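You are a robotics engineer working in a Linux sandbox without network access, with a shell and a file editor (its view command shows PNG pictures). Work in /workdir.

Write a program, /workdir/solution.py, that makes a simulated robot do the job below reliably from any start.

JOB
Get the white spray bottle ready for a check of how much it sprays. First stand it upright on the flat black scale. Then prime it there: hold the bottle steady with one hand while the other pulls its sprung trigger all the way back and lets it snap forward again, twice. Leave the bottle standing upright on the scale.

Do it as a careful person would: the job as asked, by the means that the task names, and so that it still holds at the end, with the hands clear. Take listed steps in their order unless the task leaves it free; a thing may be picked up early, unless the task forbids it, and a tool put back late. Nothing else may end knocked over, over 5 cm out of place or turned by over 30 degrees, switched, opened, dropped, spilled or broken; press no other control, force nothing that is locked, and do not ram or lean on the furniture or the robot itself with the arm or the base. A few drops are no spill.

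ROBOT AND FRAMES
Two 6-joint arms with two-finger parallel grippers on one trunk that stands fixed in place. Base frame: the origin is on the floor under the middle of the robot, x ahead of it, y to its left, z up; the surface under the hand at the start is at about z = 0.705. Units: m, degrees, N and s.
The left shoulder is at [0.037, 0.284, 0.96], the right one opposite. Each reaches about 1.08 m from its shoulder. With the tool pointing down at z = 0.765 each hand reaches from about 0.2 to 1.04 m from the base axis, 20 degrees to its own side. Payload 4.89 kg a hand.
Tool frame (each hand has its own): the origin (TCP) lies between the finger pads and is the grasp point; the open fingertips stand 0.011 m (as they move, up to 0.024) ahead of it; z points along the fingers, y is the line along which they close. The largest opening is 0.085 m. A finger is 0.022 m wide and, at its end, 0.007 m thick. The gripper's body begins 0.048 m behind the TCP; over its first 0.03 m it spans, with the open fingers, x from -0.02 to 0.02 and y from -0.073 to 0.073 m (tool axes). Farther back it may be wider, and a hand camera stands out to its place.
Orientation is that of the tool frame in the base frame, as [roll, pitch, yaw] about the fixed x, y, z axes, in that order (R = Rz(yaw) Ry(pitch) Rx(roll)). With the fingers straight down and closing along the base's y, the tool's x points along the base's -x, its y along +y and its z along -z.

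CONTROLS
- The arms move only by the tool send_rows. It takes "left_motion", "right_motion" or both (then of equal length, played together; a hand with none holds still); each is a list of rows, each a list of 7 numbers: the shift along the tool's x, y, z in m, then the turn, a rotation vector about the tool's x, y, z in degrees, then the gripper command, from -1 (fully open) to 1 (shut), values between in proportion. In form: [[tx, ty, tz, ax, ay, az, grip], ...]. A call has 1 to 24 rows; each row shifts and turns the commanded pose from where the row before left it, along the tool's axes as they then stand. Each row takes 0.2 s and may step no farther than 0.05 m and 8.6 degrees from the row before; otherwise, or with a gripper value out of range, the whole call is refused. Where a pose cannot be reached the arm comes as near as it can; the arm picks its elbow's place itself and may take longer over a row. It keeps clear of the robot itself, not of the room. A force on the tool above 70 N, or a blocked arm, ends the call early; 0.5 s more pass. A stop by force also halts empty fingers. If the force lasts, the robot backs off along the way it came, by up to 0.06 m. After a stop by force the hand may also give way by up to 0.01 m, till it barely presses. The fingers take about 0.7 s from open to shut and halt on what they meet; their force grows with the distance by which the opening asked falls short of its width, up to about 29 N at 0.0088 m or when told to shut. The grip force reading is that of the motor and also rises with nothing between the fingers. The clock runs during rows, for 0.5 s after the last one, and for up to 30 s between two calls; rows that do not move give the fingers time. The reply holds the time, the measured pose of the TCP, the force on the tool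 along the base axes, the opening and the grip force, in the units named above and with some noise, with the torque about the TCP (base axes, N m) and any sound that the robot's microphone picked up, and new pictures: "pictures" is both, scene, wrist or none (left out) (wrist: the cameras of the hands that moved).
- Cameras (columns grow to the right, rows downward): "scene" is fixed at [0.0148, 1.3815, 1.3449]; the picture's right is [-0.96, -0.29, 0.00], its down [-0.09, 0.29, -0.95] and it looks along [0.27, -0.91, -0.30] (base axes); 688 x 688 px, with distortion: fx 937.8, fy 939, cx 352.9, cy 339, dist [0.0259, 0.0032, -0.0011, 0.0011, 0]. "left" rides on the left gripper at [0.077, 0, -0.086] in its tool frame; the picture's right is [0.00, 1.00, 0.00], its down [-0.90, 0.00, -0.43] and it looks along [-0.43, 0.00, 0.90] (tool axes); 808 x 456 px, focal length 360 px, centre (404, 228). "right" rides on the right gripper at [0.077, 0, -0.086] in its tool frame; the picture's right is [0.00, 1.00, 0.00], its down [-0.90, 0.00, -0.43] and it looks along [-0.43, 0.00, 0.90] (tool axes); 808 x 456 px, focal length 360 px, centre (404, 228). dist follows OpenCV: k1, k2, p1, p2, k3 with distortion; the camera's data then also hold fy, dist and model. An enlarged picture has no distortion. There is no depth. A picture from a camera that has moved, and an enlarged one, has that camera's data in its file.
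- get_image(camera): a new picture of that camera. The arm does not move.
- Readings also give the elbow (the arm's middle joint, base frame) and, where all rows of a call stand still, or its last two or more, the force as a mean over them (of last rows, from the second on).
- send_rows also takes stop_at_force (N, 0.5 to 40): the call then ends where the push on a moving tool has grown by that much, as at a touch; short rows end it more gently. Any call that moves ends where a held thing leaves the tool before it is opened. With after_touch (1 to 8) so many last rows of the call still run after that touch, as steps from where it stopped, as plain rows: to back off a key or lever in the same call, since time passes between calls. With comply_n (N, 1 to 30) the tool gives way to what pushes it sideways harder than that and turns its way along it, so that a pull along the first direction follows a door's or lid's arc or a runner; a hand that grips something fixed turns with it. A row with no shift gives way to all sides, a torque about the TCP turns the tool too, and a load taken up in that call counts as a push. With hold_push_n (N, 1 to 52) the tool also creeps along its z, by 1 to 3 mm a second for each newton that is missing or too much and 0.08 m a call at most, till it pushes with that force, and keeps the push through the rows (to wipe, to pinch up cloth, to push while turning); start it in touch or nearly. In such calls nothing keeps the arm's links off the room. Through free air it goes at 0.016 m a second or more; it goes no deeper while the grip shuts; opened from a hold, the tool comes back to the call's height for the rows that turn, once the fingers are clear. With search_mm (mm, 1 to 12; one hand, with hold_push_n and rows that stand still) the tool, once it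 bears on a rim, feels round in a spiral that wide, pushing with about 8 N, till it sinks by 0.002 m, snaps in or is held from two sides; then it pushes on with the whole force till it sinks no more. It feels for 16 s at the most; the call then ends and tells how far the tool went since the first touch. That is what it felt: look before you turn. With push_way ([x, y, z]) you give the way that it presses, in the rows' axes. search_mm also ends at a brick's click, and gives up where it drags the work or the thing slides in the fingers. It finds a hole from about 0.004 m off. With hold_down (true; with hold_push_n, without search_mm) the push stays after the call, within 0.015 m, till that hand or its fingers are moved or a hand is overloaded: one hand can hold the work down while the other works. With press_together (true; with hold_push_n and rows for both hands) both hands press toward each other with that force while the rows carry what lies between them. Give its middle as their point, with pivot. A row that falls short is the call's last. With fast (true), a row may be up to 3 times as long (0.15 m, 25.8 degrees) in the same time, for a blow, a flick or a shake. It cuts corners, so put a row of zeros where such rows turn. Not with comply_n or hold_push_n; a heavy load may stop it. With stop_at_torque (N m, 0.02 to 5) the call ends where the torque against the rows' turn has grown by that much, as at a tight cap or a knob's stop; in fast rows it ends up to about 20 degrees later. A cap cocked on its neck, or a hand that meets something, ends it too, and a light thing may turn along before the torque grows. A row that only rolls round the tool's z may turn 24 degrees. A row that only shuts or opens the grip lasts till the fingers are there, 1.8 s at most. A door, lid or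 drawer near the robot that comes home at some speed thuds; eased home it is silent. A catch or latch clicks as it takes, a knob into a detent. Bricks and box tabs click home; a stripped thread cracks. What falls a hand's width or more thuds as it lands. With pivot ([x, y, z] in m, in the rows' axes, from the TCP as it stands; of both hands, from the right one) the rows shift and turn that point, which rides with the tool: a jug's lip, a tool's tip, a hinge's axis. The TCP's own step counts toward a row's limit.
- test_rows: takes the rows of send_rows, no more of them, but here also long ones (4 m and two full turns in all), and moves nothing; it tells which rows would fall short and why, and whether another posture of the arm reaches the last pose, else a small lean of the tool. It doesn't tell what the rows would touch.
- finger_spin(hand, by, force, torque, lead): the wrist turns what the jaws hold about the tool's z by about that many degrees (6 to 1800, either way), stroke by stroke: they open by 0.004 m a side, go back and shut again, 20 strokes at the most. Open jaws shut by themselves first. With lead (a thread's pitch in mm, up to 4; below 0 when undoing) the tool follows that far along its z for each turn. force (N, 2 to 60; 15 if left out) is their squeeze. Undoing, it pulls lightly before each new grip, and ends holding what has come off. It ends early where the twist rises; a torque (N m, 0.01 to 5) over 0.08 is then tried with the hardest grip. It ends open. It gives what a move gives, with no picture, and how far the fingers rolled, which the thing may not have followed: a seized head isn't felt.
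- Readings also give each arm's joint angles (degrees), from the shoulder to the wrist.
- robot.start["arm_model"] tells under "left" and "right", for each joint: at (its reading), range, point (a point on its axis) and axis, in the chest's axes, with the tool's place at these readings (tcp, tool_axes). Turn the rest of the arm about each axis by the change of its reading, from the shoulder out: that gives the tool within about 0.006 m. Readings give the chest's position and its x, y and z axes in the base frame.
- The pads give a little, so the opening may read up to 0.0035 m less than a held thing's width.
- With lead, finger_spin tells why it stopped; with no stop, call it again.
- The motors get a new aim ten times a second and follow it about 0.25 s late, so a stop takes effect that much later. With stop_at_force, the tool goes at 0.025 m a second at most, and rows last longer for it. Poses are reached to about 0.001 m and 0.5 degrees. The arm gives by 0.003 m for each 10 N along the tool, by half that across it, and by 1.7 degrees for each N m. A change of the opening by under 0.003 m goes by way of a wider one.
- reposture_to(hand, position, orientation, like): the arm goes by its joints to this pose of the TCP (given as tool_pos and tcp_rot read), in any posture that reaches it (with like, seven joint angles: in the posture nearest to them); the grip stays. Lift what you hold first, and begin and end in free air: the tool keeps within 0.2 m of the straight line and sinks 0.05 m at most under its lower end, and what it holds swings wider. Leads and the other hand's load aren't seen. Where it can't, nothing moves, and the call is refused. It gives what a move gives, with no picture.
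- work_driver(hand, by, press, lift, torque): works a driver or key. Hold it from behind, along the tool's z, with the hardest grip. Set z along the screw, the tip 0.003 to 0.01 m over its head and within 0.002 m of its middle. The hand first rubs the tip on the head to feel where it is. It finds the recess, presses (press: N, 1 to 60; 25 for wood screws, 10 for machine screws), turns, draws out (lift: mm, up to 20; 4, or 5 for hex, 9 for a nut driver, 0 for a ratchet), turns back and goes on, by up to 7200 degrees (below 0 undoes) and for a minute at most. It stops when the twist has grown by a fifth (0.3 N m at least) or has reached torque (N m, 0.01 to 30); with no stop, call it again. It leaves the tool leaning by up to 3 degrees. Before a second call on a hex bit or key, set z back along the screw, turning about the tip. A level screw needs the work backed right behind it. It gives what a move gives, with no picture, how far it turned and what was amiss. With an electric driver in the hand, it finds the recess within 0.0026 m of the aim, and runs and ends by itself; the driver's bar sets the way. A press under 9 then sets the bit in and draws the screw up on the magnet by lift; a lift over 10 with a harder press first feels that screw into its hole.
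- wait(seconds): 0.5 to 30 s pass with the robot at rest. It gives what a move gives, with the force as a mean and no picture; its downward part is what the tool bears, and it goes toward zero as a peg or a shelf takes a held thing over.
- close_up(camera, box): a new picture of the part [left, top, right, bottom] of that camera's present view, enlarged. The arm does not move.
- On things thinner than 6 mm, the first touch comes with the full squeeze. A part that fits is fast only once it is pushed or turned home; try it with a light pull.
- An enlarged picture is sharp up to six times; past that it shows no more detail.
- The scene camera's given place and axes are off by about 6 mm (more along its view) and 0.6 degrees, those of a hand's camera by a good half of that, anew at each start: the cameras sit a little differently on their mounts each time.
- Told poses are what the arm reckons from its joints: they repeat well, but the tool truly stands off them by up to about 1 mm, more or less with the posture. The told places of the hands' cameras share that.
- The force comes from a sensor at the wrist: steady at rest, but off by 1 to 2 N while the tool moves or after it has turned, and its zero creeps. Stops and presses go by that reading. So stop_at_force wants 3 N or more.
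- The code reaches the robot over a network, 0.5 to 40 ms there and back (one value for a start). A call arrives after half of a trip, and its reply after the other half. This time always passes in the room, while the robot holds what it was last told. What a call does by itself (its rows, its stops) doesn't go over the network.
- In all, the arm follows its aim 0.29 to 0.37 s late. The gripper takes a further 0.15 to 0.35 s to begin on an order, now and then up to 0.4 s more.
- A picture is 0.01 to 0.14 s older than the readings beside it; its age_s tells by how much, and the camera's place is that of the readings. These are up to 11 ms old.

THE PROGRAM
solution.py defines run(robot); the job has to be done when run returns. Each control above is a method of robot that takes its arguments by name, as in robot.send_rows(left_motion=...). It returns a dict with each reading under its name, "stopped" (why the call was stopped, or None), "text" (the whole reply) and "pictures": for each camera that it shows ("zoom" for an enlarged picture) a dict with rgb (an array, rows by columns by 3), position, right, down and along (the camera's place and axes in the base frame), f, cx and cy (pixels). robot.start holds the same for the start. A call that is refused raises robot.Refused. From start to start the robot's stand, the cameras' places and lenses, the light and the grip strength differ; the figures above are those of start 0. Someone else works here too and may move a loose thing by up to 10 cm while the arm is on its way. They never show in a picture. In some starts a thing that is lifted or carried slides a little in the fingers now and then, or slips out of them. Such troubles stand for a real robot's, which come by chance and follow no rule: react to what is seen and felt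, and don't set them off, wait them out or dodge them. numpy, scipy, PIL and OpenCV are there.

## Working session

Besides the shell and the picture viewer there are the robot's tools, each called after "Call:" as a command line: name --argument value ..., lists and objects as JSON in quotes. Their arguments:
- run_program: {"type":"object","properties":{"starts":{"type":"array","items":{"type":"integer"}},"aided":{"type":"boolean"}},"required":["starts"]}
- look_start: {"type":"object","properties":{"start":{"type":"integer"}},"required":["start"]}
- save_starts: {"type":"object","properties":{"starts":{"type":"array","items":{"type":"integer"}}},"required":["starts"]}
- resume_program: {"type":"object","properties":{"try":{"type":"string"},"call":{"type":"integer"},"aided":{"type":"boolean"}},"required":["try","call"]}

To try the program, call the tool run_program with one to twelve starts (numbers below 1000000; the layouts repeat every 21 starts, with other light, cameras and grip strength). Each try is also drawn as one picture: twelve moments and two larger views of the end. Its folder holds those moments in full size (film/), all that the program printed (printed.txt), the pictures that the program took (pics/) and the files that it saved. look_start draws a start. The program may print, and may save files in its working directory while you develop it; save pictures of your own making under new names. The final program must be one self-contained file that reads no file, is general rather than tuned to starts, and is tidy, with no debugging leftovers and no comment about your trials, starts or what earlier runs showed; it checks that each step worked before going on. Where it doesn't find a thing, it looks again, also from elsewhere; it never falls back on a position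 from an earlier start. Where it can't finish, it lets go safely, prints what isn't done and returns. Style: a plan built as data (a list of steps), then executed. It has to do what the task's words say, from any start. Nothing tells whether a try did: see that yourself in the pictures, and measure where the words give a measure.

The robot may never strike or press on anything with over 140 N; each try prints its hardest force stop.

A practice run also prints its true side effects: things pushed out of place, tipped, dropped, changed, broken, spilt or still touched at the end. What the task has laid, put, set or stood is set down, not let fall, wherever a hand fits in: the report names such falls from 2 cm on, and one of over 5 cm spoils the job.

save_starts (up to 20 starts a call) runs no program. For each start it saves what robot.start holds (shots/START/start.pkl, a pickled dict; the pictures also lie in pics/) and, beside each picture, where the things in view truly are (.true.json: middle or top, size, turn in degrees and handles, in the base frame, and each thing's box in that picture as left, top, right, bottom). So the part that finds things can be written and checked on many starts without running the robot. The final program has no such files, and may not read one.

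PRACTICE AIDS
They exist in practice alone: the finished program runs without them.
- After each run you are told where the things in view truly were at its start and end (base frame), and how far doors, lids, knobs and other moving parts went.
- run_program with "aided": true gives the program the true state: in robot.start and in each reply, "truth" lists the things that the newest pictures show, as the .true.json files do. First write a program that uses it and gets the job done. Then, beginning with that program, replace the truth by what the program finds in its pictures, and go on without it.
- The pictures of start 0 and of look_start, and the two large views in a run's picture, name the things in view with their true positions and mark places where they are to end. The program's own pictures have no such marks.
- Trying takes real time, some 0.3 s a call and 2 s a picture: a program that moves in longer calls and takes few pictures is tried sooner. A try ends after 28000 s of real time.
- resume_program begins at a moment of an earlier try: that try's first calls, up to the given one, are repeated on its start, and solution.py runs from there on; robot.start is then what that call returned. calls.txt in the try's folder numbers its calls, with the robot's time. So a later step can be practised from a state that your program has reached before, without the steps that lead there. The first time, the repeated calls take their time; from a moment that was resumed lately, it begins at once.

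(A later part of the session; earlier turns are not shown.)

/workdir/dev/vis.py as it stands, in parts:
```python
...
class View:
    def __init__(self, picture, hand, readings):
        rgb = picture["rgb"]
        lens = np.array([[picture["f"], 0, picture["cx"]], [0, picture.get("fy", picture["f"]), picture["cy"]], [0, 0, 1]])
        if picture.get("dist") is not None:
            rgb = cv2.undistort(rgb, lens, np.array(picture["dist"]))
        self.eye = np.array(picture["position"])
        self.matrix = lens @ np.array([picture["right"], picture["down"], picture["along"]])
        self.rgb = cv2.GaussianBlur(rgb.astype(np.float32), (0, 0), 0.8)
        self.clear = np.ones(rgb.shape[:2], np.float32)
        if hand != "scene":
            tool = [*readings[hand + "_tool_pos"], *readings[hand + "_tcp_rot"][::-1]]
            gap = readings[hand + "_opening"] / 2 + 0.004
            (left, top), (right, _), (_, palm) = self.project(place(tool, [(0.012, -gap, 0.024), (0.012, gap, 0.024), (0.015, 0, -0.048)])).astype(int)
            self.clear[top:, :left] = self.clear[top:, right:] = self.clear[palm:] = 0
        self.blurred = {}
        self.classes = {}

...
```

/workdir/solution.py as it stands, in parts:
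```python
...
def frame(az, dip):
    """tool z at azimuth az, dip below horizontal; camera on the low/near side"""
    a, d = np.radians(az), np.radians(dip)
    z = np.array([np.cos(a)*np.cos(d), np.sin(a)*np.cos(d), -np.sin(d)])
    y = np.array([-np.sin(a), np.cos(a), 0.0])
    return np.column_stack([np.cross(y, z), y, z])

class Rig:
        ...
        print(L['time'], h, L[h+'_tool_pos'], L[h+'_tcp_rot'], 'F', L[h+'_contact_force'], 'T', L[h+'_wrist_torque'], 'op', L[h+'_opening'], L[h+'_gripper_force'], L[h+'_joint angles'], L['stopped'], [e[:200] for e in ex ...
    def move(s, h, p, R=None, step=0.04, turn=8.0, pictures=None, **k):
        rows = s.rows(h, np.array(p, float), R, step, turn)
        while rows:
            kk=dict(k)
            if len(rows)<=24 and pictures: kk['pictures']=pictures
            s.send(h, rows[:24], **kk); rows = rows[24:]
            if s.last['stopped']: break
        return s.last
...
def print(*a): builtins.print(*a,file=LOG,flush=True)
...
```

View /tmp/m.png

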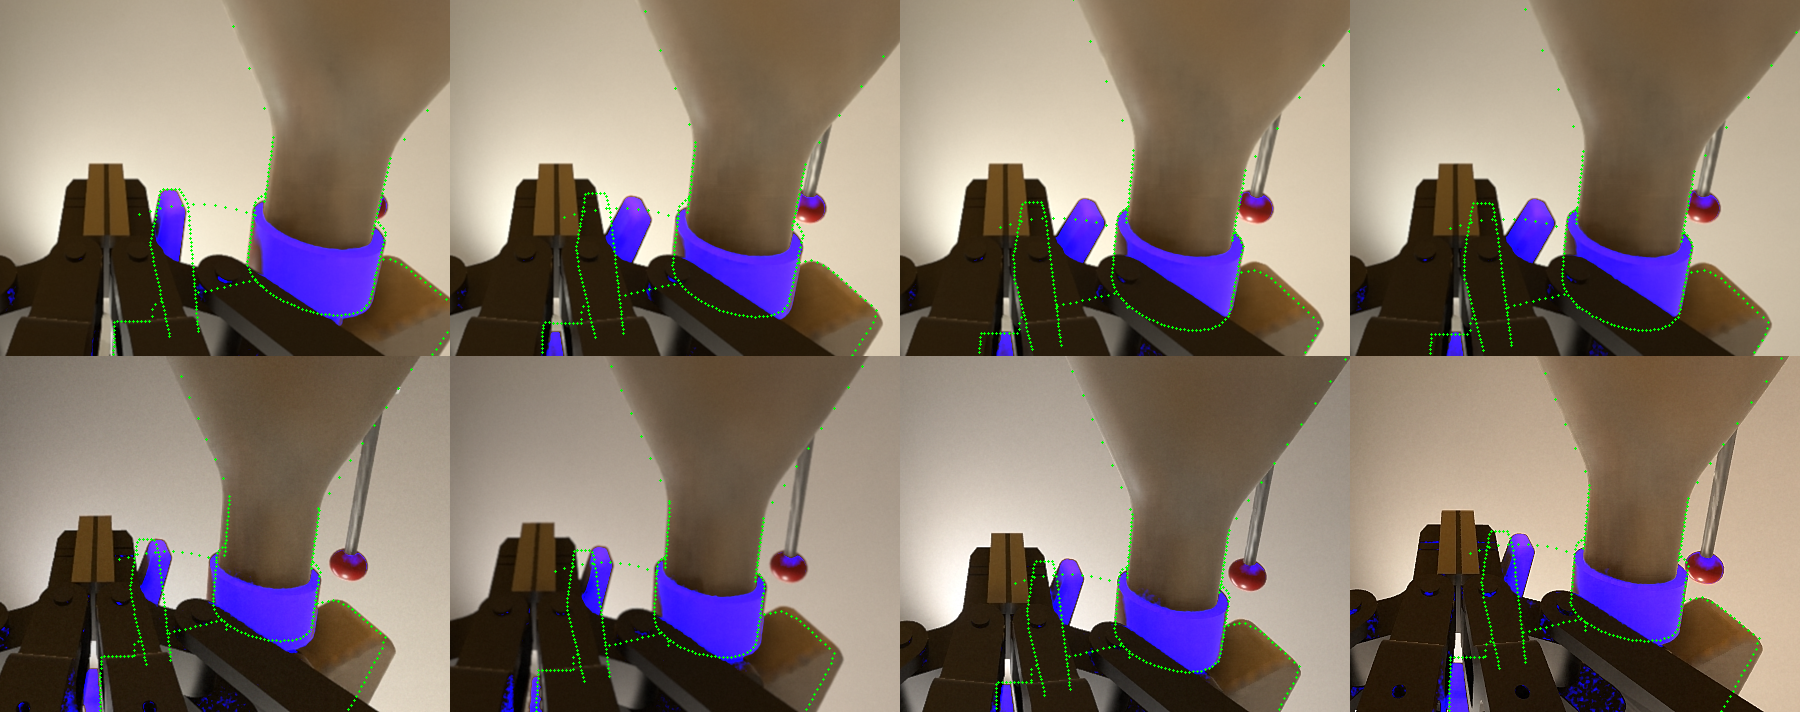

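```bash
cd /workdir; cat > dev/main.py <<'E'
"""Stand the spray bottle on the scale and prime it there with two pulls of its trigger.

The left hand takes the bottle from above by its spray head, carries it and holds it steady.
The right hand watches from the side and pulls the trigger with its shut fingers.

Units are m, degrees and N; the shapes of things are written in mm.
A pose is [x, y, z, yaw, pitch, roll] in the base frame.
"""
from collections import namedtuple

import cv2
import numpy as np
from scipy.spatial import ConvexHull
from scipy.spatial.transform import Rotation

UP = np.array([0.0, 0.0, 1.0])
TABLE = 0.705
RIGHT_SHOULDER = np.array([0.037, -0.284, 0.96])
FULL_OPENING = 0.085
SAG = 0.0003                    # the arm's give along the tool, per newton
TRAVEL_LEVEL = TABLE + 0.40     # empty hands pass over everything at this height
LOOKOUTS = [                    # the right hand's viewpoints: position, azimuth, dip
    ((0.47, -0.40, 1.10), 90, 55),
    ((0.48, -0.26, 1.18), 75, 65),
    ((0.62, -0.46, 1.18), 105, 60),
]

GRIP_HEIGHT = 0.253             # the bottle's origin: on its axis, in its head; x is the nozzle's way
HEAD_WIDTH = 0.024
FOOT_HALF = np.array([0.053, 0.029])
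HOVER = 0.072                   # from this far above the grip the camera sees the whole head
TRIGGER_PIVOT = np.array([0.035, 0.0, -0.005])
BEFORE_TRIGGER = np.array([0.078, -0.005, -0.042])

SCALE_HEIGHT = 0.018            # the scale's origin: the middle of its top; x is toward the display
SCALE_HALF = np.array([0.110, 0.085])
PAN = np.array([-0.018, 0.0, 0.0])

LOW_CARRY = 0.012               # the foot's height over bare table, so that a slip is no fall
HIGH_CARRY = SCALE_HEIGHT + 0.008
BEARING = 4.0                   # a hand that bears more than this has the bottle in the air
MAX_SETBACKS = 8


class Setback(Exception):
    """A step did not have the result that it should have."""


# ---------------------------------------------------------------- geometry

def wrap(angle):
    return (angle + 180) % 360 - 180


def ramp(value, zero, one):
    return np.clip((value - zero) / (one - zero), 0, 1)


def heading(yaw):
    return np.array([np.cos(np.radians(yaw)), np.sin(np.radians(yaw)), 0.0])


def pointing(azimuth, dip=90):
    """The tool orientation with the fingers along azimuth, dipped below level, closing level."""
    return Rotation.from_euler("ZY", [azimuth, 90 + dip], degrees=True)


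def place(poses, points):
    """A thing's own points in the base frame, for one pose or many."""
    poses = np.asarray(poses, float)
    turn = Rotation.from_euler("ZYX", poses[..., 3:], degrees=True).as_matrix()
    return np.atleast_2d(points) @ np.swapaxes(turn, -1, -2) + poses[..., None, :3]


def relative(pose, point):
    """A point of the base frame in a thing's own frame."""
    return Rotation.from_euler("ZYX", pose[3:], degrees=True).inv().apply(point - pose[:3])


def tilt(pose):
    return np.hypot(pose[4], pose[5])


def grid(xs, ys, zs):
    return np.stack(np.meshgrid(xs, ys, zs), -1).reshape(-1, 3)


def loft(sections, squareness=2.0):
    """Points of a round body with the sections (height, half length, half width)."""
    angle = np.linspace(0, 2 * np.pi, 24, endpoint=False)
    x, y = (np.sign(v) * np.abs(v) ** (2 / squareness) for v in (np.cos(angle), np.sin(angle)))
    return np.vstack([np.column_stack([a * x, b * y, np.full_like(x, z)]) for z, a, b in sections])


def slab(profile, half_width, bevel):
    """Points of a flat, bevelled body with the side view profile (x, z)."""
    outer = np.array(profile, float)
    middle, half = (outer.max(0) + outer.min(0)) / 2, np.ptp(outer, axis=0) / 2
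    inner = middle + (outer - middle) * (1 - bevel / half)
    layers = ((outer, half_width - bevel), (inner, half_width))
    return [(x, side * y, z) for points, y in layers for x, z in points for side in (-1, 1)]


def plate(half_size, radius, heights):
    """Points of a plate with round corners."""
    x, y = half_size - radius
    corner = loft([(z, radius, radius) for z in heights])
    return np.vstack([corner + middle for middle in grid((-x, x), (-y, y), 0)])


# ---------------------------------------------------------------- seeing

class View:
    """One picture: where points of the room lie in it, and what colours and edges it shows."""

    def __init__(self, picture):
        rgb = picture["rgb"]
        lens = np.array([[picture["f"], 0, picture["cx"]],
                         [0, picture.get("fy", picture["f"]), picture["cy"]],
                         [0, 0, 1]], float)
        if picture.get("dist") is not None:
            rgb = cv2.undistort(rgb, lens, np.array(picture["dist"]))
        self.eye = np.array(picture["position"])
        self.matrix = lens @ np.array([picture["right"], picture["down"], picture["along"]])
        self.rgb = cv2.GaussianBlur(rgb.astype(np.float32), (0, 0), 0.8)
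        self.clear = np.ones(rgb.shape[:2], np.float32)
        self._colours = {}
        self._edges = {}

    def mask_fingers(self, tool, opening):
        """Leave out what the camera's own hand covers."""
        gap = opening / 2 + 0.004
        corners = place(tool, [(0.012, -gap, 0.024), (0.012, gap, 0.024), (0.015, 0, -0.048)])
        (left, tips), (right, _), (_, palm) = self.project(corners).astype(int)
        self.clear[tips:, :left] = self.clear[tips:, right:] = self.clear[palm:] = 0

    def project(self, points):
        rays = (points - self.eye) @ self.matrix.T
        return (rays[..., :2] / np.maximum(rays[..., 2:], 1e-3) - 0.5).astype(np.float32)

    def read(self, image, points):
        """The values of image where the points appear; zero outside the picture."""
        pixels = self.project(points)
        values = cv2.remap(image, pixels.reshape(-1, pixels.shape[-2], 2), None, cv2.INTER_LINEAR)
        return values.reshape(pixels.shape[:-1] + image.shape[2:])

    def colour(self, name):
        """How far each pixel has that colour, 0 to 1, judged against the table's wood."""
        if not self._colours:
            red, green, blue = cv2.split(self.rgb)
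            warmth = (red - blue) / (red + 8)
            hue = (green - blue) / np.maximum(red - blue, 8)
            wood = ((warmth > 0.55) & (hue > 0.25))[::4, ::4]
            if wood.any():
                red, warmth, hue = (v / np.median(v[::4, ::4][wood]) for v in (red, warmth, hue))
            warm = ramp(warmth, 0.65, 0.85) * self.clear
            grey = ramp(warmth, 0.85, 0.65) * ramp(warmth, -0.9, -0.5) * self.clear
            self._colours = {"wood": warm * ramp(hue, 0.72, 0.82),
                             "orange": warm * ramp(hue, 0.85, 0.72) * ramp(hue, 0.22, 0.35),
                             "pale": grey * ramp(red, 0.25, 0.5),
                             "dark": grey * ramp(red, 0.75, 0.55),
                             "clutter": ramp(warmth, 0.6, 0.4) * ramp(red, 0.95, 0.85) * self.clear}
        return self._colours[name]

    def edges(self, blur):
        """Each pixel's edge as a vector: its length is the strength, its angle twice the normal's."""
        if not self._edges:
            mix = np.array([[0.33, 0.33, 0.33], [1.0, 0.0, -1.0], [1.5, -1.5, 0.0]])
            tone = cv2.transform(np.log(self.rgb + 20), mix)
            dx, dy = (cv2.Sobel(tone, -1, *order, scale=1 / 8) for order in ((1, 0), (0, 1)))
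            xx, yy, xy = (cv2.transform(v, np.ones((1, 3))) for v in (dx * dx, dy * dy, dx * dy))
            size = np.sqrt(xx + yy)[..., None] + 1e-6
            self._edges[0] = cv2.merge([xx - yy, 2 * xy]) / (size * (size + 0.06))
        if blur not in self._edges:
            self._edges[blur] = cv2.GaussianBlur(self._edges[0], (0, 0), blur)
        return self._edges[blur]


Match = namedtuple("Match", "pose outline colours")


class Shape:
    """A thing made of convex parts, with marks: groups of points that show a known colour."""

    def __init__(self, parts, marks, origin_height, supports):
        self.parts = [ConvexHull(np.array(points) / 1000 - origin_height * UP) for points in parts.values()]
        self.marks = [(name, np.array(points) / 1000 - origin_height * UP) for name, points in marks]
        self.levels = np.add(supports, origin_height)

    def hides(self, points, eye, but=None):
        """Which points lie in or behind a part; all in the thing's own frame."""
        hidden = np.zeros(len(points), bool)
        for part in self.parts:
            if part is not but:
                normals, offsets = part.equations[:, :3], part.equations[:, 3]
                rate = (eye - points) @ normals.T
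                cut = -(points @ normals.T + offsets) / np.where(rate == 0, 1e-12, rate)
                hidden |= np.where(rate < 0, cut, 0).max(1) < np.where(rate >= 0, cut, 1).min(1)
        return hidden

    def outline(self, view, pose):
        """The visible points of the parts' outlines, and the edge vector expected at each."""
        eye = relative(pose, view.eye)
        points, angles = [], []
        for part in self.parts:
            pixels = view.project(place(pose, part.points))
            loop = cv2.convexHull(pixels, returnPoints=False).ravel()
            loop = np.append(loop, loop[0])
            du, dv = np.diff(pixels[loop], axis=0).T
            length = np.append(0, np.cumsum(np.hypot(du, dv)))
            along = np.linspace(0, length[-1], int(np.clip(length[-1] / 4, 4, 120)), endpoint=False)
            rim = np.column_stack([np.interp(along, length, axis) for axis in part.points[loop].T])
            seen = ~self.hides(rim, eye, but=part) & (view.read(view.clear, place(pose, rim)) > 0.5)
            points.append(rim[seen])
            angles.append(2 * np.arctan2(du, -dv)[np.searchsorted(length, along[seen], "right") - 1])
        angles = np.concatenate(angles)
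        return np.vstack(points), np.column_stack([np.cos(angles), np.sin(angles)])

    def likeness(self, view, pose, shifts):
        """How well the marks' colours agree with the picture, for each shift of the pose."""
        return np.mean([view.read(view.colour(name), place(pose, points) + shifts[:, None]).mean(1)
                        for name, points in self.marks], axis=0)

    def fit(self, view, pose, spread):
        """Lay the outline on the picture's edges, by trying ever closer poses around the best ones."""
        random = np.random.default_rng(0)
        pose, scatter = np.array(pose, float), np.diag(np.square(spread))
        for turn in range(9):
            if turn % 3 == 0:
                points, expected = self.outline(view, pose)
                if len(points) < 30:
                    return Match(pose, 0.0, 0.0)
            poses = random.multivariate_normal(pose, scatter, 200)
            placed = place(poses, points)
            blur = np.clip(np.median(view.project(placed[:20]).std(0)) / 2, 1, 8)
            scores = (view.read(view.edges(2 ** round(np.log2(blur))), placed) * expected).sum((1, 2))
            offsets = poses[np.argsort(scores)[-20:]] - pose
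            scatter = 0.3 * scatter + 0.7 * offsets.T @ offsets / len(offsets)
            pose = pose + offsets.mean(0)
        outline = (view.read(view.edges(1), place(pose, points)) * expected).sum(1).mean()
        return Match(pose, outline, self.likeness(view, pose, np.zeros((1, 3)))[0])

    def search(self, view, spots, yaws, spread):
        """The best fit from those upright poses, among spots and yaws, whose colours agree most."""
        likeness = np.array([self.likeness(view, [0, 0, 0, yaw, 0, 0], spots) for yaw in yaws])
        matches = []
        for _ in range(6):
            i, k = np.unravel_index(likeness.argmax(), likeness.shape)
            matches.append(self.fit(view, [*spots[k], yaws[i], 0, 0], spread))
            nearby = np.linalg.norm(spots - spots[k], axis=1) < 2.1 * spread[0]
            likeness[np.ix_(abs(wrap(yaws - yaws[i])) < 40, nearby)] = 0
        return max(matches, key=lambda match: match.outline * match.colours)

    def find(self, view, height_spread=0.0):
        """The thing's pose anywhere on the table, from a side view; None if it isn't there."""
        spots = grid(np.arange(0.25, 0.95, 0.008), np.arange(-0.5, 0.55, 0.008), self.levels)
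        match = self.search(view, spots, np.arange(-180, 180, 15), [0.008, 0.008, height_spread, 10, 0, 0])
        return match.pose if match.outline > 0.33 and match.colours > 0.65 else None


BOTTLE = Shape(
    parts={
        "body": loft([(0, 48, 25), (5, 52.5, 28.5), (90, 52.7, 29), (100, 52, 28), (110, 48.5, 25.5),
                      (130, 38, 21), (150, 27, 19.5), (170, 17.5, 17), (184, 13, 13)], squareness=2.4),
        "neck": loft([(170, 13.9, 13.9), (210, 13.9, 13.9)]),
        "collar": loft([(206, 16.6, 16.6), (226, 16.6, 16.6)]),
        "stem": loft([(220, 11, 11), (242, 11, 11)]),
        "head": slab([(-39.5, 230), (-33.5, 227), (13, 237.5), (45, 247), (45, 266.5), (41.5, 269.3),
                      (-22, 265.5), (-28, 263), (-32, 258)], half_width=12, bevel=2.5),
        "nozzle": slab([(42, 251), (58.5, 251), (58.5, 267), (42, 267)], half_width=8, bevel=1),
        "trigger": slab([(32.5, 246), (41, 248), (47.5, 219), (45, 200), (37, 200)], half_width=6, bevel=1),
    },
    marks=[("orange", [(50, 0, 259), (54, 0, 262)]),
           ("orange", [(-8, 0, 214), (8, 0, 214), (43, 0, 220)]),
           ("pale", grid((-22, -5, 12, 30), 0, 256)),
           ("pale", [(0, 0, 190), (0, 0, 165), (-20, 0, 135), (20, 0, 135)])],
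    origin_height=GRIP_HEIGHT, supports=[TABLE, TABLE + SCALE_HEIGHT])

SCALE = Shape(
    parts={"case": plate(1000 * SCALE_HALF, radius=20, heights=(4, 18))},
    marks=[("dark", grid((-75, -25, 25, 60), (-70, -25, 25, 70), 18)),
           ("dark", grid((-95, 95), (-68, -42, 42, 68), 18)),
           ("pale", grid(86, (-22, -15, 15, 22), 18)),
           ("wood", np.vstack([grid((-128, 128), (-50, 0, 50), 9), grid((-70, 0, 70), (-108, 108), 9)]))],
    origin_height=SCALE_HEIGHT, supports=[TABLE])


# ---------------------------------------------------------------- moving

class Hand:
    """One arm with its gripper and camera. Both hands share the dict of the newest readings."""

    def __init__(self, robot, side, readings):
        self.robot, self.side, self.readings = robot, side, readings
        self.command = -1.0

    @property
    def position(self):
        return np.array(self.readings[f"{self.side}_tool_pos"])

    @property
    def turn(self):
        return Rotation.from_euler("xyz", self.readings[f"{self.side}_tcp_rot"], degrees=True)

    @property
    def azimuth(self):
        x, y, _ = self.turn.apply([0, 1, 0])
        return np.degrees(np.arctan2(-x, y))

    @property
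    def opening(self):
        return self.readings[f"{self.side}_opening"]

    @property
    def force(self):
        mean = self.readings.get(f"{self.side}_mean force")
        return np.array(self.readings[f"{self.side}_contact_force"] if mean is None else mean)

    def send(self, rows, **options):
        """Play the rows with the present grip; tell whether they ran to their end."""
        motion = [[*map(float, row), self.command] for row in rows]
        reply = self.robot.send_rows(**{f"{self.side}_motion": motion}, **options)
        self.readings.clear()
        self.readings.update(reply)
        return reply["stopped"] is None

    def shift(self, offset, turn=None, step=0.04, rest=0, **options):
        """Move straight by offset, turning to the orientation turn, and stand for rest rows."""
        swing = np.zeros(3) if turn is None else (self.turn.inv() * turn).as_rotvec()
        count = max(np.linalg.norm(offset) / step, np.degrees(np.linalg.norm(swing)) / 8)
        count = int(np.clip(np.ceil(count), 1, 24 - rest))
        turns = self.turn * Rotation.from_rotvec(np.outer(np.arange(count) / count, swing))
        rows = [[*way, *np.degrees(swing / count)] for way in turns.inv().apply(offset / count)]
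        return self.send(rows + [[0] * 6] * rest, **options)

    def go(self, position, turn=None, **options):
        """Move straight to a pose that has to be reached."""
        ended = self.shift(position - self.position, turn, **options)
        if not ended or np.linalg.norm(position - self.position) > 0.006:
            raise Setback(f"the {self.side} hand did not get to {np.round(position, 3)}")

    def rise(self):
        if self.position[2] < TRAVEL_LEVEL - 0.01:
            self.shift((TRAVEL_LEVEL - self.position[2]) * UP, step=0.025)

    def set_opening(self, opening):
        self.command = 1 - 2 * opening / FULL_OPENING
        self.send([[0] * 6] * 3)

    def look(self, masked=True):
        view = View(self.robot.get_image(camera=self.side)["pictures"][self.side])
        if masked:
            view.mask_fingers([*self.position, *self.readings[f"{self.side}_tcp_rot"][::-1]], self.opening)
        return view


# ---------------------------------------------------------------- the job

class Job:
    """What is known about the bottle and the scale, and the steps that the plan is made of."""

    def __init__(self, robot):
        readings = dict(robot.start)
        self.robot = robot
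        self.left, self.right = Hand(robot, "left", readings), Hand(robot, "right", readings)
        self.bottle = self.scale = None
        self.height_error = 0.0     # how much too high the left camera sees things
        self.empty_force = 0.0      # the left hand's upward force with nothing in it
        self.holding = self.lifted = self.at_trigger = False

    # ---- places

    def pan(self):
        return place(self.scale, PAN)[0]

    def off_pan(self):
        return np.linalg.norm((self.bottle[:3] - self.pan())[:2])

    def beyond_edge(self):
        """How far the bottle's axis is outside the scale's edge; below zero over the scale."""
        return (abs(relative(self.scale, self.bottle[:3])[:2]) - SCALE_HALF).max()

    def standing_level(self):
        return TABLE + GRIP_HEIGHT + (SCALE_HEIGHT if self.beyond_edge() < 0 else 0)

    def priming_yaw(self):
        """The nozzle's way at which the right arm meets the trigger squarely from the side."""
        x, y, _ = self.pan() - RIGHT_SHOULDER
        return np.degrees(np.arctan2(y, x)) - 80

    def by_trigger(self, back=0.0, up=0.0):
        return place([*self.bottle[:4], 0, 0], BEFORE_TRIGGER + [0, -back, up])[0]

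    # ---- looking

    def side_views(self):
        """Views of the table from one place after another, for as long as more are wanted."""
        for position, azimuth, dip in LOOKOUTS:
            if np.linalg.norm(position - self.right.position) > 0.01:
                self.right.rise()
                self.right.shift(position - self.right.position, pointing(azimuth, dip))
            yield self.right.look()
        yield View(self.robot.get_image(camera="scene")["pictures"]["scene"])

    def find_things(self):
        self.left.rise()
        self.bottle = self.scale = None
        for view in self.side_views():
            if self.scale is None:
                self.scale = SCALE.find(view)
            if self.bottle is None:
                self.bottle = BOTTLE.find(view, height_spread=0.002)
            if self.scale is not None and self.bottle is not None:
                return
        raise Setback("no scale is to be seen" if self.scale is None else "no upright bottle is to be seen")

    def scale_moved(self):
        """Look for the scale anew; tell whether it is somewhere else now."""
        for view in self.side_views():
            match = SCALE.fit(view, self.scale, [0.004, 0.004, 0, 2, 0, 0])
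            pose = match.pose if match.outline > 0.45 and match.colours > 0.75 else SCALE.find(view)
            if pose is not None:
                before, self.scale = self.pan(), pose
                return np.linalg.norm(self.pan() - before) > 0.012
        raise Setback("the scale is no longer to be seen")

    def see_from_above(self):
        """Find the standing bottle under the hovering left hand."""
        reach = np.arange(-0.044, 0.045, 0.004)
        spots = grid(self.bottle[0] + reach, self.bottle[1] + reach, self.standing_level())
        yaws = self.bottle[3] + np.arange(-30, 31, 6)
        match = BOTTLE.search(self.left.look(), spots, yaws, [0.004, 0.004, 0.004, 5, 0, 0])
        if match.outline < 0.36 or match.colours < 0.4:
            raise Setback("the bottle does not stand under the hand")
        self.note_standing(match.pose)

    def see_between_fingers(self):
        match = BOTTLE.fit(self.left.look(), self.as_seen(self.bottle), [0.003, 0.003, 0.003, 2, 0, 0])
        if match.outline < 0.36:
            raise Setback("the bottle's head is not between the fingers")
        self.note_standing(match.pose)

    def note_standing(self, pose):
        self.bottle = pose.copy()
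        self.bottle[2] = self.standing_level()
        self.height_error = pose[2] - self.bottle[2]

    def as_seen(self, pose):
        return np.add(pose, [0, 0, self.height_error, 0, 0, 0])

    def see_in_hand(self):
        """Find how the bottle sits in the left hand's fingers; give the view that shows it."""
        view = self.left.look()
        matches = [BOTTLE.fit(view, self.as_seen([*self.left.position - slide * UP, self.left.azimuth, 0, 0]),
                              [0.002 + slide / 6, 0.002 + slide / 6, 0.003, 1, 1.5, 1.5])
                   for slide in (0, 0.008, 0.016, 0.026)]
        match = max(matches, key=lambda match: match.outline)
        if match.outline < 0.3 or self.left.opening < HEAD_WIDTH - 0.006:
            raise Setback("the bottle is no longer in the fingers")
        self.bottle = match.pose - [0, 0, self.height_error, 0, 0, 0]
        return view

    def cluttered(self, view, position, yaw):
        """Whether something lies on the table where the foot would be with the hand at position."""
        foot = loft([(0, *(FOOT_HALF + margin)) for margin in (-0.01, 0.0, 0.008)])
        points = place([*position[:2], TABLE + 0.008, yaw, 0, 0], foot)
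        seen = self.as_seen(self.bottle)
        covered = np.zeros_like(view.clear)
        for part in BOTTLE.parts:
            cv2.fillConvexPoly(covered, cv2.convexHull(view.project(place(seen, part.points))).astype(np.int32), 1)
        clutter = view.colour("clutter") * (1 - cv2.dilate(covered, np.ones((13, 13), np.uint8)))
        return view.read(clutter, points).sum() > 2

    # ---- taking and carrying the bottle

    def load(self):
        return self.empty_force - self.left.force[2]

    def take_bottle(self):
        if self.left.position[2] > TRAVEL_LEVEL - 0.02:
            self.left.go(np.array([*self.bottle[:2], TRAVEL_LEVEL]), pointing(self.bottle[3]))
        self.left.go(np.array([*self.bottle[:2], self.standing_level() + HOVER]), pointing(self.bottle[3]))
        self.see_from_above()
        self.left.go(self.bottle[:3] + 0.04 * UP, pointing(self.bottle[3]), step=0.015)
        self.left.go(self.bottle[:3], pointing(self.bottle[3]), step=0.01, stop_at_force=4)
        self.see_between_fingers()
        if np.linalg.norm(self.bottle[:3] - self.left.position) > 0.002:
            self.left.go(self.bottle[:3], pointing(self.bottle[3]), step=0.005)
        self.grip()

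    def grip(self):
        self.empty_force = self.left.force[2]
        self.left.set_opening(0)
        if abs(self.left.opening - HEAD_WIDTH) > 0.005:
            raise Setback("the fingers did not close on the bottle's head")
        self.holding = True

    def lower(self):
        """Let the bottle down until what is under it bears its weight."""
        for _ in range(3):
            if self.load() > BEARING:
                self.left.shift(-0.04 * UP, step=0.002, stop_at_force=5)
        if self.load() > BEARING:
            raise Setback("nothing takes the bottle's weight")
        self.left.shift(-(self.load() + 1) * SAG * UP)
        self.lifted = False

    def has_slipped(self):
        slide = np.linalg.norm((self.bottle[:3] - self.left.position) * [0.6, 0.6, 1])
        return slide > 0.005 or tilt(self.bottle) > 3 or self.load() < BEARING

    def regrip(self):
        """Rest the bottle and take its head anew; the barely loosened fingers keep it from tipping."""
        if tilt(self.bottle) > 1.5:
            foot = place(self.bottle, -GRIP_HEIGHT * UP)[0]
            self.left.shift((foot - self.bottle[:3]) * [1, 1, 0], step=0.004)
        self.lower()
        self.left.set_opening(HEAD_WIDTH + 0.008)
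        for _ in range(3):
            self.see_in_hand()
            offset, ahead = self.bottle[:3] - self.left.position, heading(self.left.azimuth)
            offset = (offset @ ahead) * ahead + offset[2] * UP
            if np.linalg.norm(offset) < 0.002:
                break
            self.left.shift(offset, pointing(self.left.azimuth), step=0.005, stop_at_force=6)
        self.grip()

    def carry_to(self, spot, yaw, height, leg):
        """Carry the bottle to spot in short legs, checking after each move how it hangs."""
        for _ in range(80):
            view = self.see_in_hand()
            lift = TABLE + height + GRIP_HEIGHT - self.bottle[2]
            way, swing = (spot - self.left.position) * [1, 1, 0], wrap(yaw - self.left.azimuth)
            way /= max(1, np.ceil(np.linalg.norm(way) / leg))
            next_yaw = self.left.azimuth + np.clip(swing, -48, 48)
            if not self.lifted:
                self.left.shift((max(lift, 0.008) + 2 * BEARING * SAG) * UP, step=0.008)
                self.lifted = True
            elif self.has_slipped():
                self.regrip()
            elif lift > 0.0025:
                self.left.shift(lift * UP, step=0.008)
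            elif np.linalg.norm(way) < 0.004 and abs(swing) < 2:
                return
            elif height < HIGH_CARRY and self.cluttered(view, self.left.position + way, next_yaw):
                height = HIGH_CARRY
            else:
                self.left.shift(way, pointing(next_yaw), step=0.005, stop_at_force=4)
        raise Setback("the bottle keeps slipping or catching")

    def carry_to_scale(self):
        """Bring the bottle over the pan, broadside across the scale's nearest edge.

        If it slips onto that edge, it can only lean toward a finger, which holds it up.
        """
        for _ in range(4):
            sides = [(self.scale[3] + 90 * k, SCALE_HALF[k % 2]) for k in (1, 2, 3)]
            out, half = min(sides, key=lambda side: heading(side[0]) @ self.scale[:3])
            edge, apart = self.scale[:3] + half * heading(out), (FOOT_HALF[1] + 0.024) * heading(out)
            yaw = min((out - 90, out + 90), key=lambda yaw: abs(wrap(yaw - self.priming_yaw())))
            if self.beyond_edge() > 0:
                self.carry_to(edge + apart, yaw, LOW_CARRY, leg=0.065)
                if self.scale_moved():
                    continue
                self.carry_to(edge - apart, yaw, HIGH_CARRY, leg=0.04)
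            self.carry_to(self.pan(), self.priming_yaw(), HIGH_CARRY, leg=0.05)
            if not self.scale_moved():
                return
        raise Setback("the scale does not stay in its place")

    def set_down(self):
        self.lower()
        self.see_in_hand()
        if abs(self.bottle[2] - TABLE - SCALE_HEIGHT - GRIP_HEIGHT) > 0.008 or tilt(self.bottle) > 5:
            raise Setback("the bottle does not rest flat on the pan")

    def let_stand(self):
        """Let go of the bottle and see that it stands on the pan by itself."""
        self.left.set_opening(FULL_OPENING)
        self.holding = False
        self.left.go(self.left.position + HOVER * UP, step=0.02)
        self.see_from_above()
        if self.off_pan() > 0.025:
            raise Setback("the bottle stands off the middle of the pan")

    # ---- priming

    def hold_steady(self):
        self.take_bottle()
        self.left.shift(-3 * SAG * UP)

    def reach_trigger(self):
        azimuth = self.bottle[3] + 90
        self.right.command = 1.0
        self.at_trigger = True
        self.right.go(self.by_trigger(back=0.14, up=0.04), pointing(azimuth, 25))
        self.right.go(self.by_trigger(back=0.045), pointing(azimuth, 12), step=0.025)
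        self.right.go(self.by_trigger(), pointing(azimuth, 12), step=0.01, stop_at_force=5)

    def pull_trigger(self):
        """Pull through the spring's soft stroke until the force rises steeply at the trigger's stop."""
        ahead = heading(self.bottle[3])
        self.right.go(self.by_trigger(), step=0.01, rest=3)
        free = self.right.force @ ahead
        if self.right.shift(-0.032 * ahead, step=0.002, stop_at_force=3):
            raise Setback("the fingers did not meet the trigger")
        touch = (self.right.position - self.left.position) @ ahead
        self.right.shift(-0.012 * ahead, step=0.004, rest=3)
        for _ in range(6):
            before = self.right.force @ ahead
            self.right.shift(-0.003 * ahead, rest=3)
            force = self.right.force @ ahead
            stroke = touch - (self.right.position - self.left.position) @ ahead
            if stroke > 0.01 and (force - before > 3 or force - free > 20):
                return
            if force - free > 24:
                break
        raise Setback("the trigger did not go back to its stop")

    def release_trigger(self):
        """Whip the fingers away from the trigger and see that it has sprung forward."""
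        self.right.shift(0.06 * heading(self.bottle[3]), step=0.1, fast=True)
        for _ in range(3):
            view = self.right.look(masked=False)
            seen = BOTTLE.fit(view, self.bottle, [0.004, 0.004, 0.004, 0, 0, 0]).pose
            front, back = (view.read(view.colour("orange"), place(seen, grid(xs, 0, (-0.046, -0.043)))).mean()
                           for xs in ((0.039, 0.042), (0.024, 0.027)))
            if front > back:
                return
        raise Setback("the trigger has not sprung forward")

    def leave_trigger(self):
        self.right.shift(-0.12 * heading(self.right.azimuth) + 0.02 * UP, step=0.025)
        self.at_trigger = False
        self.right.command = -1.0
        position, azimuth, dip = LOOKOUTS[0]
        self.right.go(np.array(position), pointing(azimuth, dip))

    # ---- ending

    def check_result(self):
        self.find_things()
        if self.beyond_edge() > -FOOT_HALF[1]:
            raise Setback("the bottle does not stand on the scale")

    def clear_hands(self):
        """Take both hands away, after standing the bottle on a flat place if it is held."""
        if self.at_trigger:
            self.right.shift(0.03 * heading(self.bottle[3]))
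            self.leave_trigger()
        if self.holding and self.left.opening > HEAD_WIDTH / 2:
            if abs(self.beyond_edge()) < FOOT_HALF[1] + 0.01:
                self.left.shift(0.012 * UP, step=0.008)
                self.left.shift((self.pan() - self.left.position) * [1, 1, 0], step=0.005, stop_at_force=4)
            self.lower()
        self.left.set_opening(FULL_OPENING)
        self.holding = self.lifted = False
        self.left.rise()


# ---------------------------------------------------------------- the plan

Step = namedtuple("Step", "words action once", defaults=[False])

PLAN = [
    Step("find the bottle and the scale", Job.find_things),
    Step("take the bottle by its head", Job.take_bottle),
    Step("carry it over the scale", Job.carry_to_scale),
    Step("set it down on the pan", Job.set_down),
    Step("let it stand", Job.let_stand),
    Step("hold it steady", Job.hold_steady),
    Step("bring the other hand to the trigger", Job.reach_trigger),
    Step("pull the trigger all the way back", Job.pull_trigger, once=True),
    Step("let it snap forward", Job.release_trigger, once=True),
    Step("pull the trigger a second time", Job.pull_trigger, once=True),
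    Step("let it snap forward a second time", Job.release_trigger, once=True),
    Step("take that hand away", Job.leave_trigger),
    Step("leave the bottle standing", Job.let_stand),
    Step("see it upright on the scale, with the hands clear", Job.check_result),
]


def run(robot):
    """Work through the plan. After a setback, let go and begin anew, but repeat no pull that is done."""
    job, done = Job(robot), set()
    for _ in range(MAX_SETBACKS):
        done = {step for step in done if step.once}
        try:
            for step in PLAN:
                if step not in done:
                    step.action(job)
                    done.add(step)
            print("Done: the bottle stands on the scale and is primed with two pulls.")
            return
        except (Setback, robot.Refused) as trouble:
            print(f"Could not {step.words}: {trouble}.")
        try:
            job.clear_hands()
        except (Setback, robot.Refused) as trouble:
            print(f"Could not take the hands away: {trouble}.")
            break
    print("Not done: " + "; ".join(step.words for step in PLAN if step not in done) + ".")
E
cat > dev/debug.py <<'E'


# ==== dev logging (never part of the final file)
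import time as _t
_LOG=open('log.txt','w')
def _log(*a): print(*a,file=_LOG,flush=True)
_mm=lambda p:[int(round(v*1000)) for v in p]
def _truth(r):
    o=''
    for t in r.get('truth') or []:
        if t['name']=='spray bottle': o+=f" | b{_mm(np.subtract(t['centre'],[0,0,.84]))} y{t['yaw']:.0f} t{t['tilt']}"
        if t['name']=='spray bottle trigger' and t['now']>0.05: o+=f" TRIG {t['now']}"
    return o
_send=Hand.send
def _s(self,rows,**k):
    ok=_send(self,rows,**k); r=self.readings
    extra=[l[:60] for l in r['text'].split('\n') if not l.startswith(('left_','right_','chest','time','left joints','right joints','stopped'))]
    _log(f"{r['time']} {self.side[0]} {_mm(self.position)} az{self.azimuth:.0f} F{self.force.round(1).tolist()} o{self.opening*1000:.1f}", (r['stopped'] or '').replace('the force on the tool changed by as much as was asked','FORCE').split(';')[0][11:90], *extra, _truth(r))
    return ok
Hand.send=_s
_fit=Shape.fit; _best=[]
def _f(self,*a):
    m=_fit(self,*a); _best.append((self is BOTTLE,m)); return m
Shape.fit=_f
def _wrapm(name):
    f=getattr(Job,name)
    def g(self,*a,**k):
        _best.clear(); r=None
        try:
            r=f(self,*a,**k); return r
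        finally:
            o=''
            for kind in (True,False):
                ms=[m for b,m in _best if b==kind]
                if ms:
                    m=max(ms,key=lambda m:m.outline*(1 if name=='see_in_hand' else m.colours))
                    o+=f" {'B' if kind else 'S'}{_mm(m.pose[:3])} {m.pose[3:].round(1).tolist()} q{m.outline:.2f} c{m.colours:.2f}"
            if name=='see_in_hand': o+=f" slide{_mm(self.bottle[:3]-self.left.position)} foot{(self.bottle[2]-.958)*1000:.0f} load{self.load():.1f}"
            if name!='cluttered' or r: _log('   ',name,o, r if name in('cluttered','scale_moved') else '')
    setattr(Job,name,g)
for _n in ('find_things','scale_moved','see_from_above','see_between_fingers','see_in_hand','cluttered'): _wrapm(_n)
_rg=Job.regrip
def _r(self): _log('  REGRIP'); _rg(self)
Job.regrip=_r
def _mk(s):
    def act(job):
        _log('##',s.words); getattr(job,s.action.__name__)()
    return s._replace(action=act)
PLAN=[_mk(s) for s in PLAN]
E
cat dev/main.py dev/debug.py > solution.py; cd /tmp && python3 -c "
import sys; sys.path.insert(0,'/workdir'); sys.path.insert(0,'/workdir/dev')
import solution as s, base, numpy as np
print(np.abs(s.pointing(33,12).as_matrix()-base.frame(33,12)).max())"
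```

```text
1.1102230246251565e-16
```

Call:
run_program --starts '[9]' --aided true

```text
start 9: the program ran to its end; ended at 53 s after 42 calls; force stops 0; side effects: spray is still touched; picture: runs/010_start9/film.png
truly, at the start (base frame, m): spray bottle middle [0.433, -0.1, 0.84], turned -180.0 degrees; kitchen scale pan top [0.627, 0.135, 0.723], turned 90.0 degrees; spray bottle trigger middle [0.469, -0.1, 0.93], turned to -0.0 degrees (shut 0.0, open 20.0); press lever middle [0.597, 0.399, 0.947], turned to -0.0 degrees (shut 0.0, open 110.0); press ram middle [0.63, 0.35, 0.86], slid to -0.0 (shut 0.0, open 0.048); lock barrel middle [0.632, -0.369, 0.717], turned -155.0 degrees; lock barrel middle [0.63, -0.346, 0.717], turned 43.0 degrees; lock barrel middle [0.609, -0.371, 0.716], turned -9.0 degrees; lock barrel middle [0.614, -0.328, 0.717], turned -152.0 degrees; lock barrel middle [0.603, -0.35, 0.716], turned 108.0 degrees; lock barrel middle [0.572, -0.364, 0.717], turned -129.0 degrees; kitchen scale middle [0.645, 0.135, 0.714], turned 90.0 degrees; kitchen scale tare button middle [0.731, 0.19, 0.724], slid to -0.0 (shut 0.0, open 0.002); white parts tray middle [0.582, -0.275, 0.712], turned 90.0 degrees; lock plunger middle [0.632, -0.234, 0.714], turned 177.0 degrees; lock plunger middle [0.619, -0.212, 0.714], turned -112.0 degrees
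truly, at the end (base frame, m): spray bottle middle [0.627, 0.128, 0.858], turned 135.0 degrees; kitchen scale pan top [0.627, 0.135, 0.723], turned 90.0 degrees; spray bottle trigger middle [0.653, 0.101, 0.948], turned to -0.0 degrees (shut 0.0, open 20.0); press ram middle [0.63, 0.35, 0.86], slid to -0.0 (shut 0.0, open 0.048); kitchen scale middle [0.645, 0.135, 0.714], turned 90.0 degrees; press lever middle [0.597, 0.399, 0.947], turned to -0.0 degrees (shut 0.0, open 110.0); kitchen scale tare button middle [0.731, 0.19, 0.724], slid to -0.0 (shut 0.0, open 0.002); cord lock middle [0.564, -0.024, 0.718], turned 40.0 degrees; cord lock button middle [0.572, -0.033, 0.715], slid to -0.0 (shut 0.0, open 0.004); cord lock middle [0.62, -0.048, 0.718], turned -20.0 degrees; cord lock button middle [0.616, -0.059, 0.715], slid to -0.0 (shut 0.0, open 0.004); empty clear tub middle [0.738, -0.045, 0.738], turned 90.0 degrees; cord lock button middle [0.607, -0.07, 0.715], slid to -0.0 (shut 0.0, open 0.004); blue sample tray middle [0.582, -0.06, 0.712], turned 90.0 degrees; cord lock button middle [0.625, -0.075, 0.715], slid to -0.0 (shut 0.0, open 0.004); cord lock middle [0.598, -0.078, 0.718], turned 130.0 degrees
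truly, parts that move: spray bottle trigger turns from 0 (shut) to 20 (open) degrees: -0 at the start, -0 to -0 on the way, -0 at the end; press lever turns from 0 (shut) to 110 (open) degrees: -0 at the start, -0 to -0 on the way, -0 at the end; press ram slides from 0 (shut) to 48 (open) mm: -0 at the start, -0 to -0 on the way, -0 at the end; kitchen scale tare button slides from 0 (shut) to 2 (open) mm: -0 at the start, -0 to -0 on the way, -0 at the end; cord lock button slides from 0 (shut) to 4 (open) mm: -0 at the start, -0 to -0 on the way, -0 at the end
Could not set it down on the pan: nothing takes the bottle's weight.
Could not take the hands away: nothing takes the bottle's weight.
Not done: set it down on the pan; let it stand; hold it steady; bring the other hand to the trigger; pull the trigger all the way back; let it snap forward; pull the trigger a second time; let it snap forward a second time; take that hand away; leave the bottle standing; see it upright on the scale, with the hands clear.
```

```bash
cd /workdir; cat runs/010_start9/log.txt | sed 's/, / /g'
```

```text
## find the bottle and the scale
1.4 l [625 188 1105] az0 F[-0.2 0.5 -0.4] o85.1   | b[433 -100 0] y-180 t0
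2.9 r [662 -369 1104] az0 F[0.4 0.3 0.0] o85.1   | b[433 -100 0] y-180 t0
5.9 r [470 -399 1101] az90 F[-0.6 -0.2 0.2] o85.1   | b[433 -100 0] y-180 t0
    find_things  B[429 -109 962] [-1.0 0.0 0.0] q0.58 c1.00 S[643 128 723] [-0.5 0.0 0.0] q0.71 c0.98 
## take the bottle by its head
10.5 l [430 -110 1105] az-1 F[0.0 -0.1 0.0] o85.1   | b[433 -100 0] y-180 t0
11.5 l [429 -108 1030] az-1 F[-0.4 0.0 0.5] o85.1   | b[433 -100 0] y-180 t0
    see_from_above  B[430 -102 960] [-0.1 0.0 0.0] q0.52 c0.62 
13.2 l [430 -102 998] az-0 F[0.1 0.1 0.2] o85.1   | b[433 -100 0] y-180 t0
15.4 l [430 -103 958] az-0 F[-0.3 0.0 0.0] o85.1   | b[433 -100 0] y-180 t0
    see_between_fingers  B[429 -102 960] [-0.0 0.0 0.0] q0.57 c0.32 
17.6 l [430 -103 958] az-0 F[-0.2 0.3 -0.1] o23.9   | b[433 -101 0] y-180 t1
## carry it over the scale
    see_in_hand  B[431 -105 961] [0.0 0.6 0.7] q0.54 c0.35 slide[0 -2 0] foot1 load0.1 
18.9 l [430 -102 972] az-0 F[0.2 -0.4 -7.1] o23.9   | b[432 -101 14] y-180 t1
    see_in_hand  B[430 -105 977] [-0.2 0.5 0.8] q0.53 c0.34 slide[0 -3 2] foot17 load7.1 
22.3 l [443 -45 972] az-48 F[2.3 0.3 -8.4] o23.9   | b[445 -45 14] y132 t0
    see_in_hand  B[441 -46 975] [-47.9 0.5 0.5] q0.52 c0.36 slide[-2 -1 1] foot15 load8.4 
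25.6 l [455 14 971] az-91 F[1.8 -0.3 -8.5] o23.9   | b[457 12 13] y90 t1
    see_in_hand  B[453 14 975] [-90.3 0.5 0.8] q0.57 c0.39 slide[-2 0 2] foot15 load8.5 
28.9 l [468 71 972] az-90 F[0.1 0.4 -7.6] o23.9   | b[468 70 14] y90 t1
    see_in_hand  B[465 71 976] [-90.2 0.8 0.1] q0.55 c0.41 slide[-2 0 1] foot15 load7.6 
32.3 l [480 130 972] az-90 F[0.6 0.2 -8.1] o23.9   | b[482 129 13] y90 t1
    see_in_hand  B[478 130 975] [-90.4 1.0 0.7] q0.53 c0.37 slide[-2 0 1] foot15 load8.1 
    scale_moved  S[643 127 723] [-0.4 0.0 0.0] q0.71 c0.96 False
    see_in_hand  B[478 130 975] [-90.4 1.0 0.7] q0.54 c0.38 slide[-2 0 1] foot14 load8.1 
34.1 l [481 130 984] az-90 F[0.2 0.4 -8.1] o23.9   | b[482 128 25] y90 t1
    see_in_hand  B[478 130 987] [-90.3 0.5 0.8] q0.54 c0.39 slide[-2 0 1] foot27 load8.1 
36.6 l [516 129 983] az-90 F[0.3 0.0 -7.5] o23.9   | b[517 129 24] y90 t1
    see_in_hand  B[514 130 988] [-90.5 1.2 0.8] q0.52 c0.34 slide[-2 0 3] foot27 load7.5 
39.0 l [551 129 983] az-90 F[-0.3 0.3 -7.9] o23.9   | b[553 128 25] y90 t1
    see_in_hand  B[548 130 989] [-90.7 0.5 1.2] q0.51 c0.33 slide[-3 0 3] foot29 load7.9 
41.5 l [586 128 983] az-90 F[0.4 -0.3 -8.4] o23.9   | b[587 128 25] y90 t1
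    see_in_hand  B[584 129 987] [-90.7 0.8 0.3] q0.48 c0.36 slide[-2 0 1] foot27 load8.4 
    see_in_hand  B[584 128 985] [-90.7 0.8 -0.0] q0.48 c0.40 slide[-2 0 0] foot25 load8.4 
44.4 l [626 128 983] az-45 F[-1.9 0.0 -7.5] o23.9   | b[627 128 25] y135 t1
    see_in_hand  B[623 126 986] [-45.0 0.7 1.0] q0.48 c0.36 slide[-2 -2 1] foot26 load7.5 
    scale_moved  S[644 129 723] [-0.6 0.0 0.0] q0.55 c0.93 False
## set it down on the pan
46.6 l [626 127 976] az-45 F[-0.3 0.4 -5.2] o23.9 row 6 (left hand): FORCE  | b[628 128 18] y135 t1
47.8 l [625 127 976] az-45 F[0.4 0.0 -6.2] o23.9 row 3 (left hand): FORCE  | b[627 128 18] y135 t1
49.0 l [625 127 976] az-45 F[0.3 -0.1 -5.3] o23.9 row 3 (left hand): FORCE  | b[627 128 18] y135 t1
50.2 l [626 127 976] az-45 F[-0.2 0.4 -5.9] o23.9 row 3 (left hand): FORCE  | b[628 128 18] y135 t1
51.4 l [625 128 976] az-45 F[0.1 0.2 -5.2] o23.9 row 3 (left hand): FORCE  | b[628 128 18] y135 t1
52.6 l [625 128 976] az-45 F[0.4 0.3 -5.2] o23.9 row 3 (left hand): FORCE  | b[627 128 18] y135 t1
```

```bash
cd /workdir; cat > dev/ed.py <<'E'
def edit(*pairs,path='/workdir/dev/main.py'):
    s=open(path).read()
    for a,b in zip(pairs[::2],pairs[1::2]):
        assert s.count(a)==1,(s.count(a),a)
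        s=s.replace(a,b)
    open(path,'w').write(s)
E
python3 - <<'E'
import sys; sys.path.insert(0,'dev')
from ed import edit
edit('''        for _ in range(3):
            if self.load() > BEARING:
                self.left.shift(-0.04 * UP, step=0.002, stop_at_force=5)
        if self.load() > BEARING:
            raise Setback("nothing takes the bottle's weight")
        self.left.shift(-(self.load() + 1) * SAG * UP)
        self.lifted = False

    def has_slipped(self):
        slide = np.linalg.norm((self.bottle[:3] - self.left.position) * [0.6, 0.6, 1])
        return slide > 0.005 or tilt(self.bottle) > 3 or self.load() < BEARING
''','''        for _ in range(3):
            if self.load() > BEARING:
                self.left.shift(-0.04 * UP, step=0.003, stop_at_force=5)
            self.left.shift(-(self.load() + 1) * SAG * UP)
            if self.load() < BEARING:
                self.lifted = False
                return
        raise Setback("nothing takes the bottle's weight")

    def slide(self):
        """How far the head has slid along the pads."""
        offset, across = self.bottle[:3] - self.left.position, heading(self.left.azimuth + 90)
        return offset - (offset @ across) * across

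    def has_slipped(self):
        return np.linalg.norm(self.slide()) > 0.006 or tilt(self.bottle) > 3 or self.load() < BEARING
''','''            offset, ahead = self.bottle[:3] - self.left.position, heading(self.left.azimuth)
            offset = (offset @ ahead) * ahead + offset[2] * UP
            if np.linalg.norm(offset) < 0.002:
                break
            self.left.shift(offset, pointing(self.left.azimuth), step=0.005, stop_at_force=6)
''','''            if np.linalg.norm(self.slide()) < 0.003:
                break
            self.left.shift(self.slide(), pointing(self.left.azimuth), step=0.005, stop_at_force=6)
''')
E
cat dev/main.py dev/debug.py > solution.py
```

```text
(no output)
```

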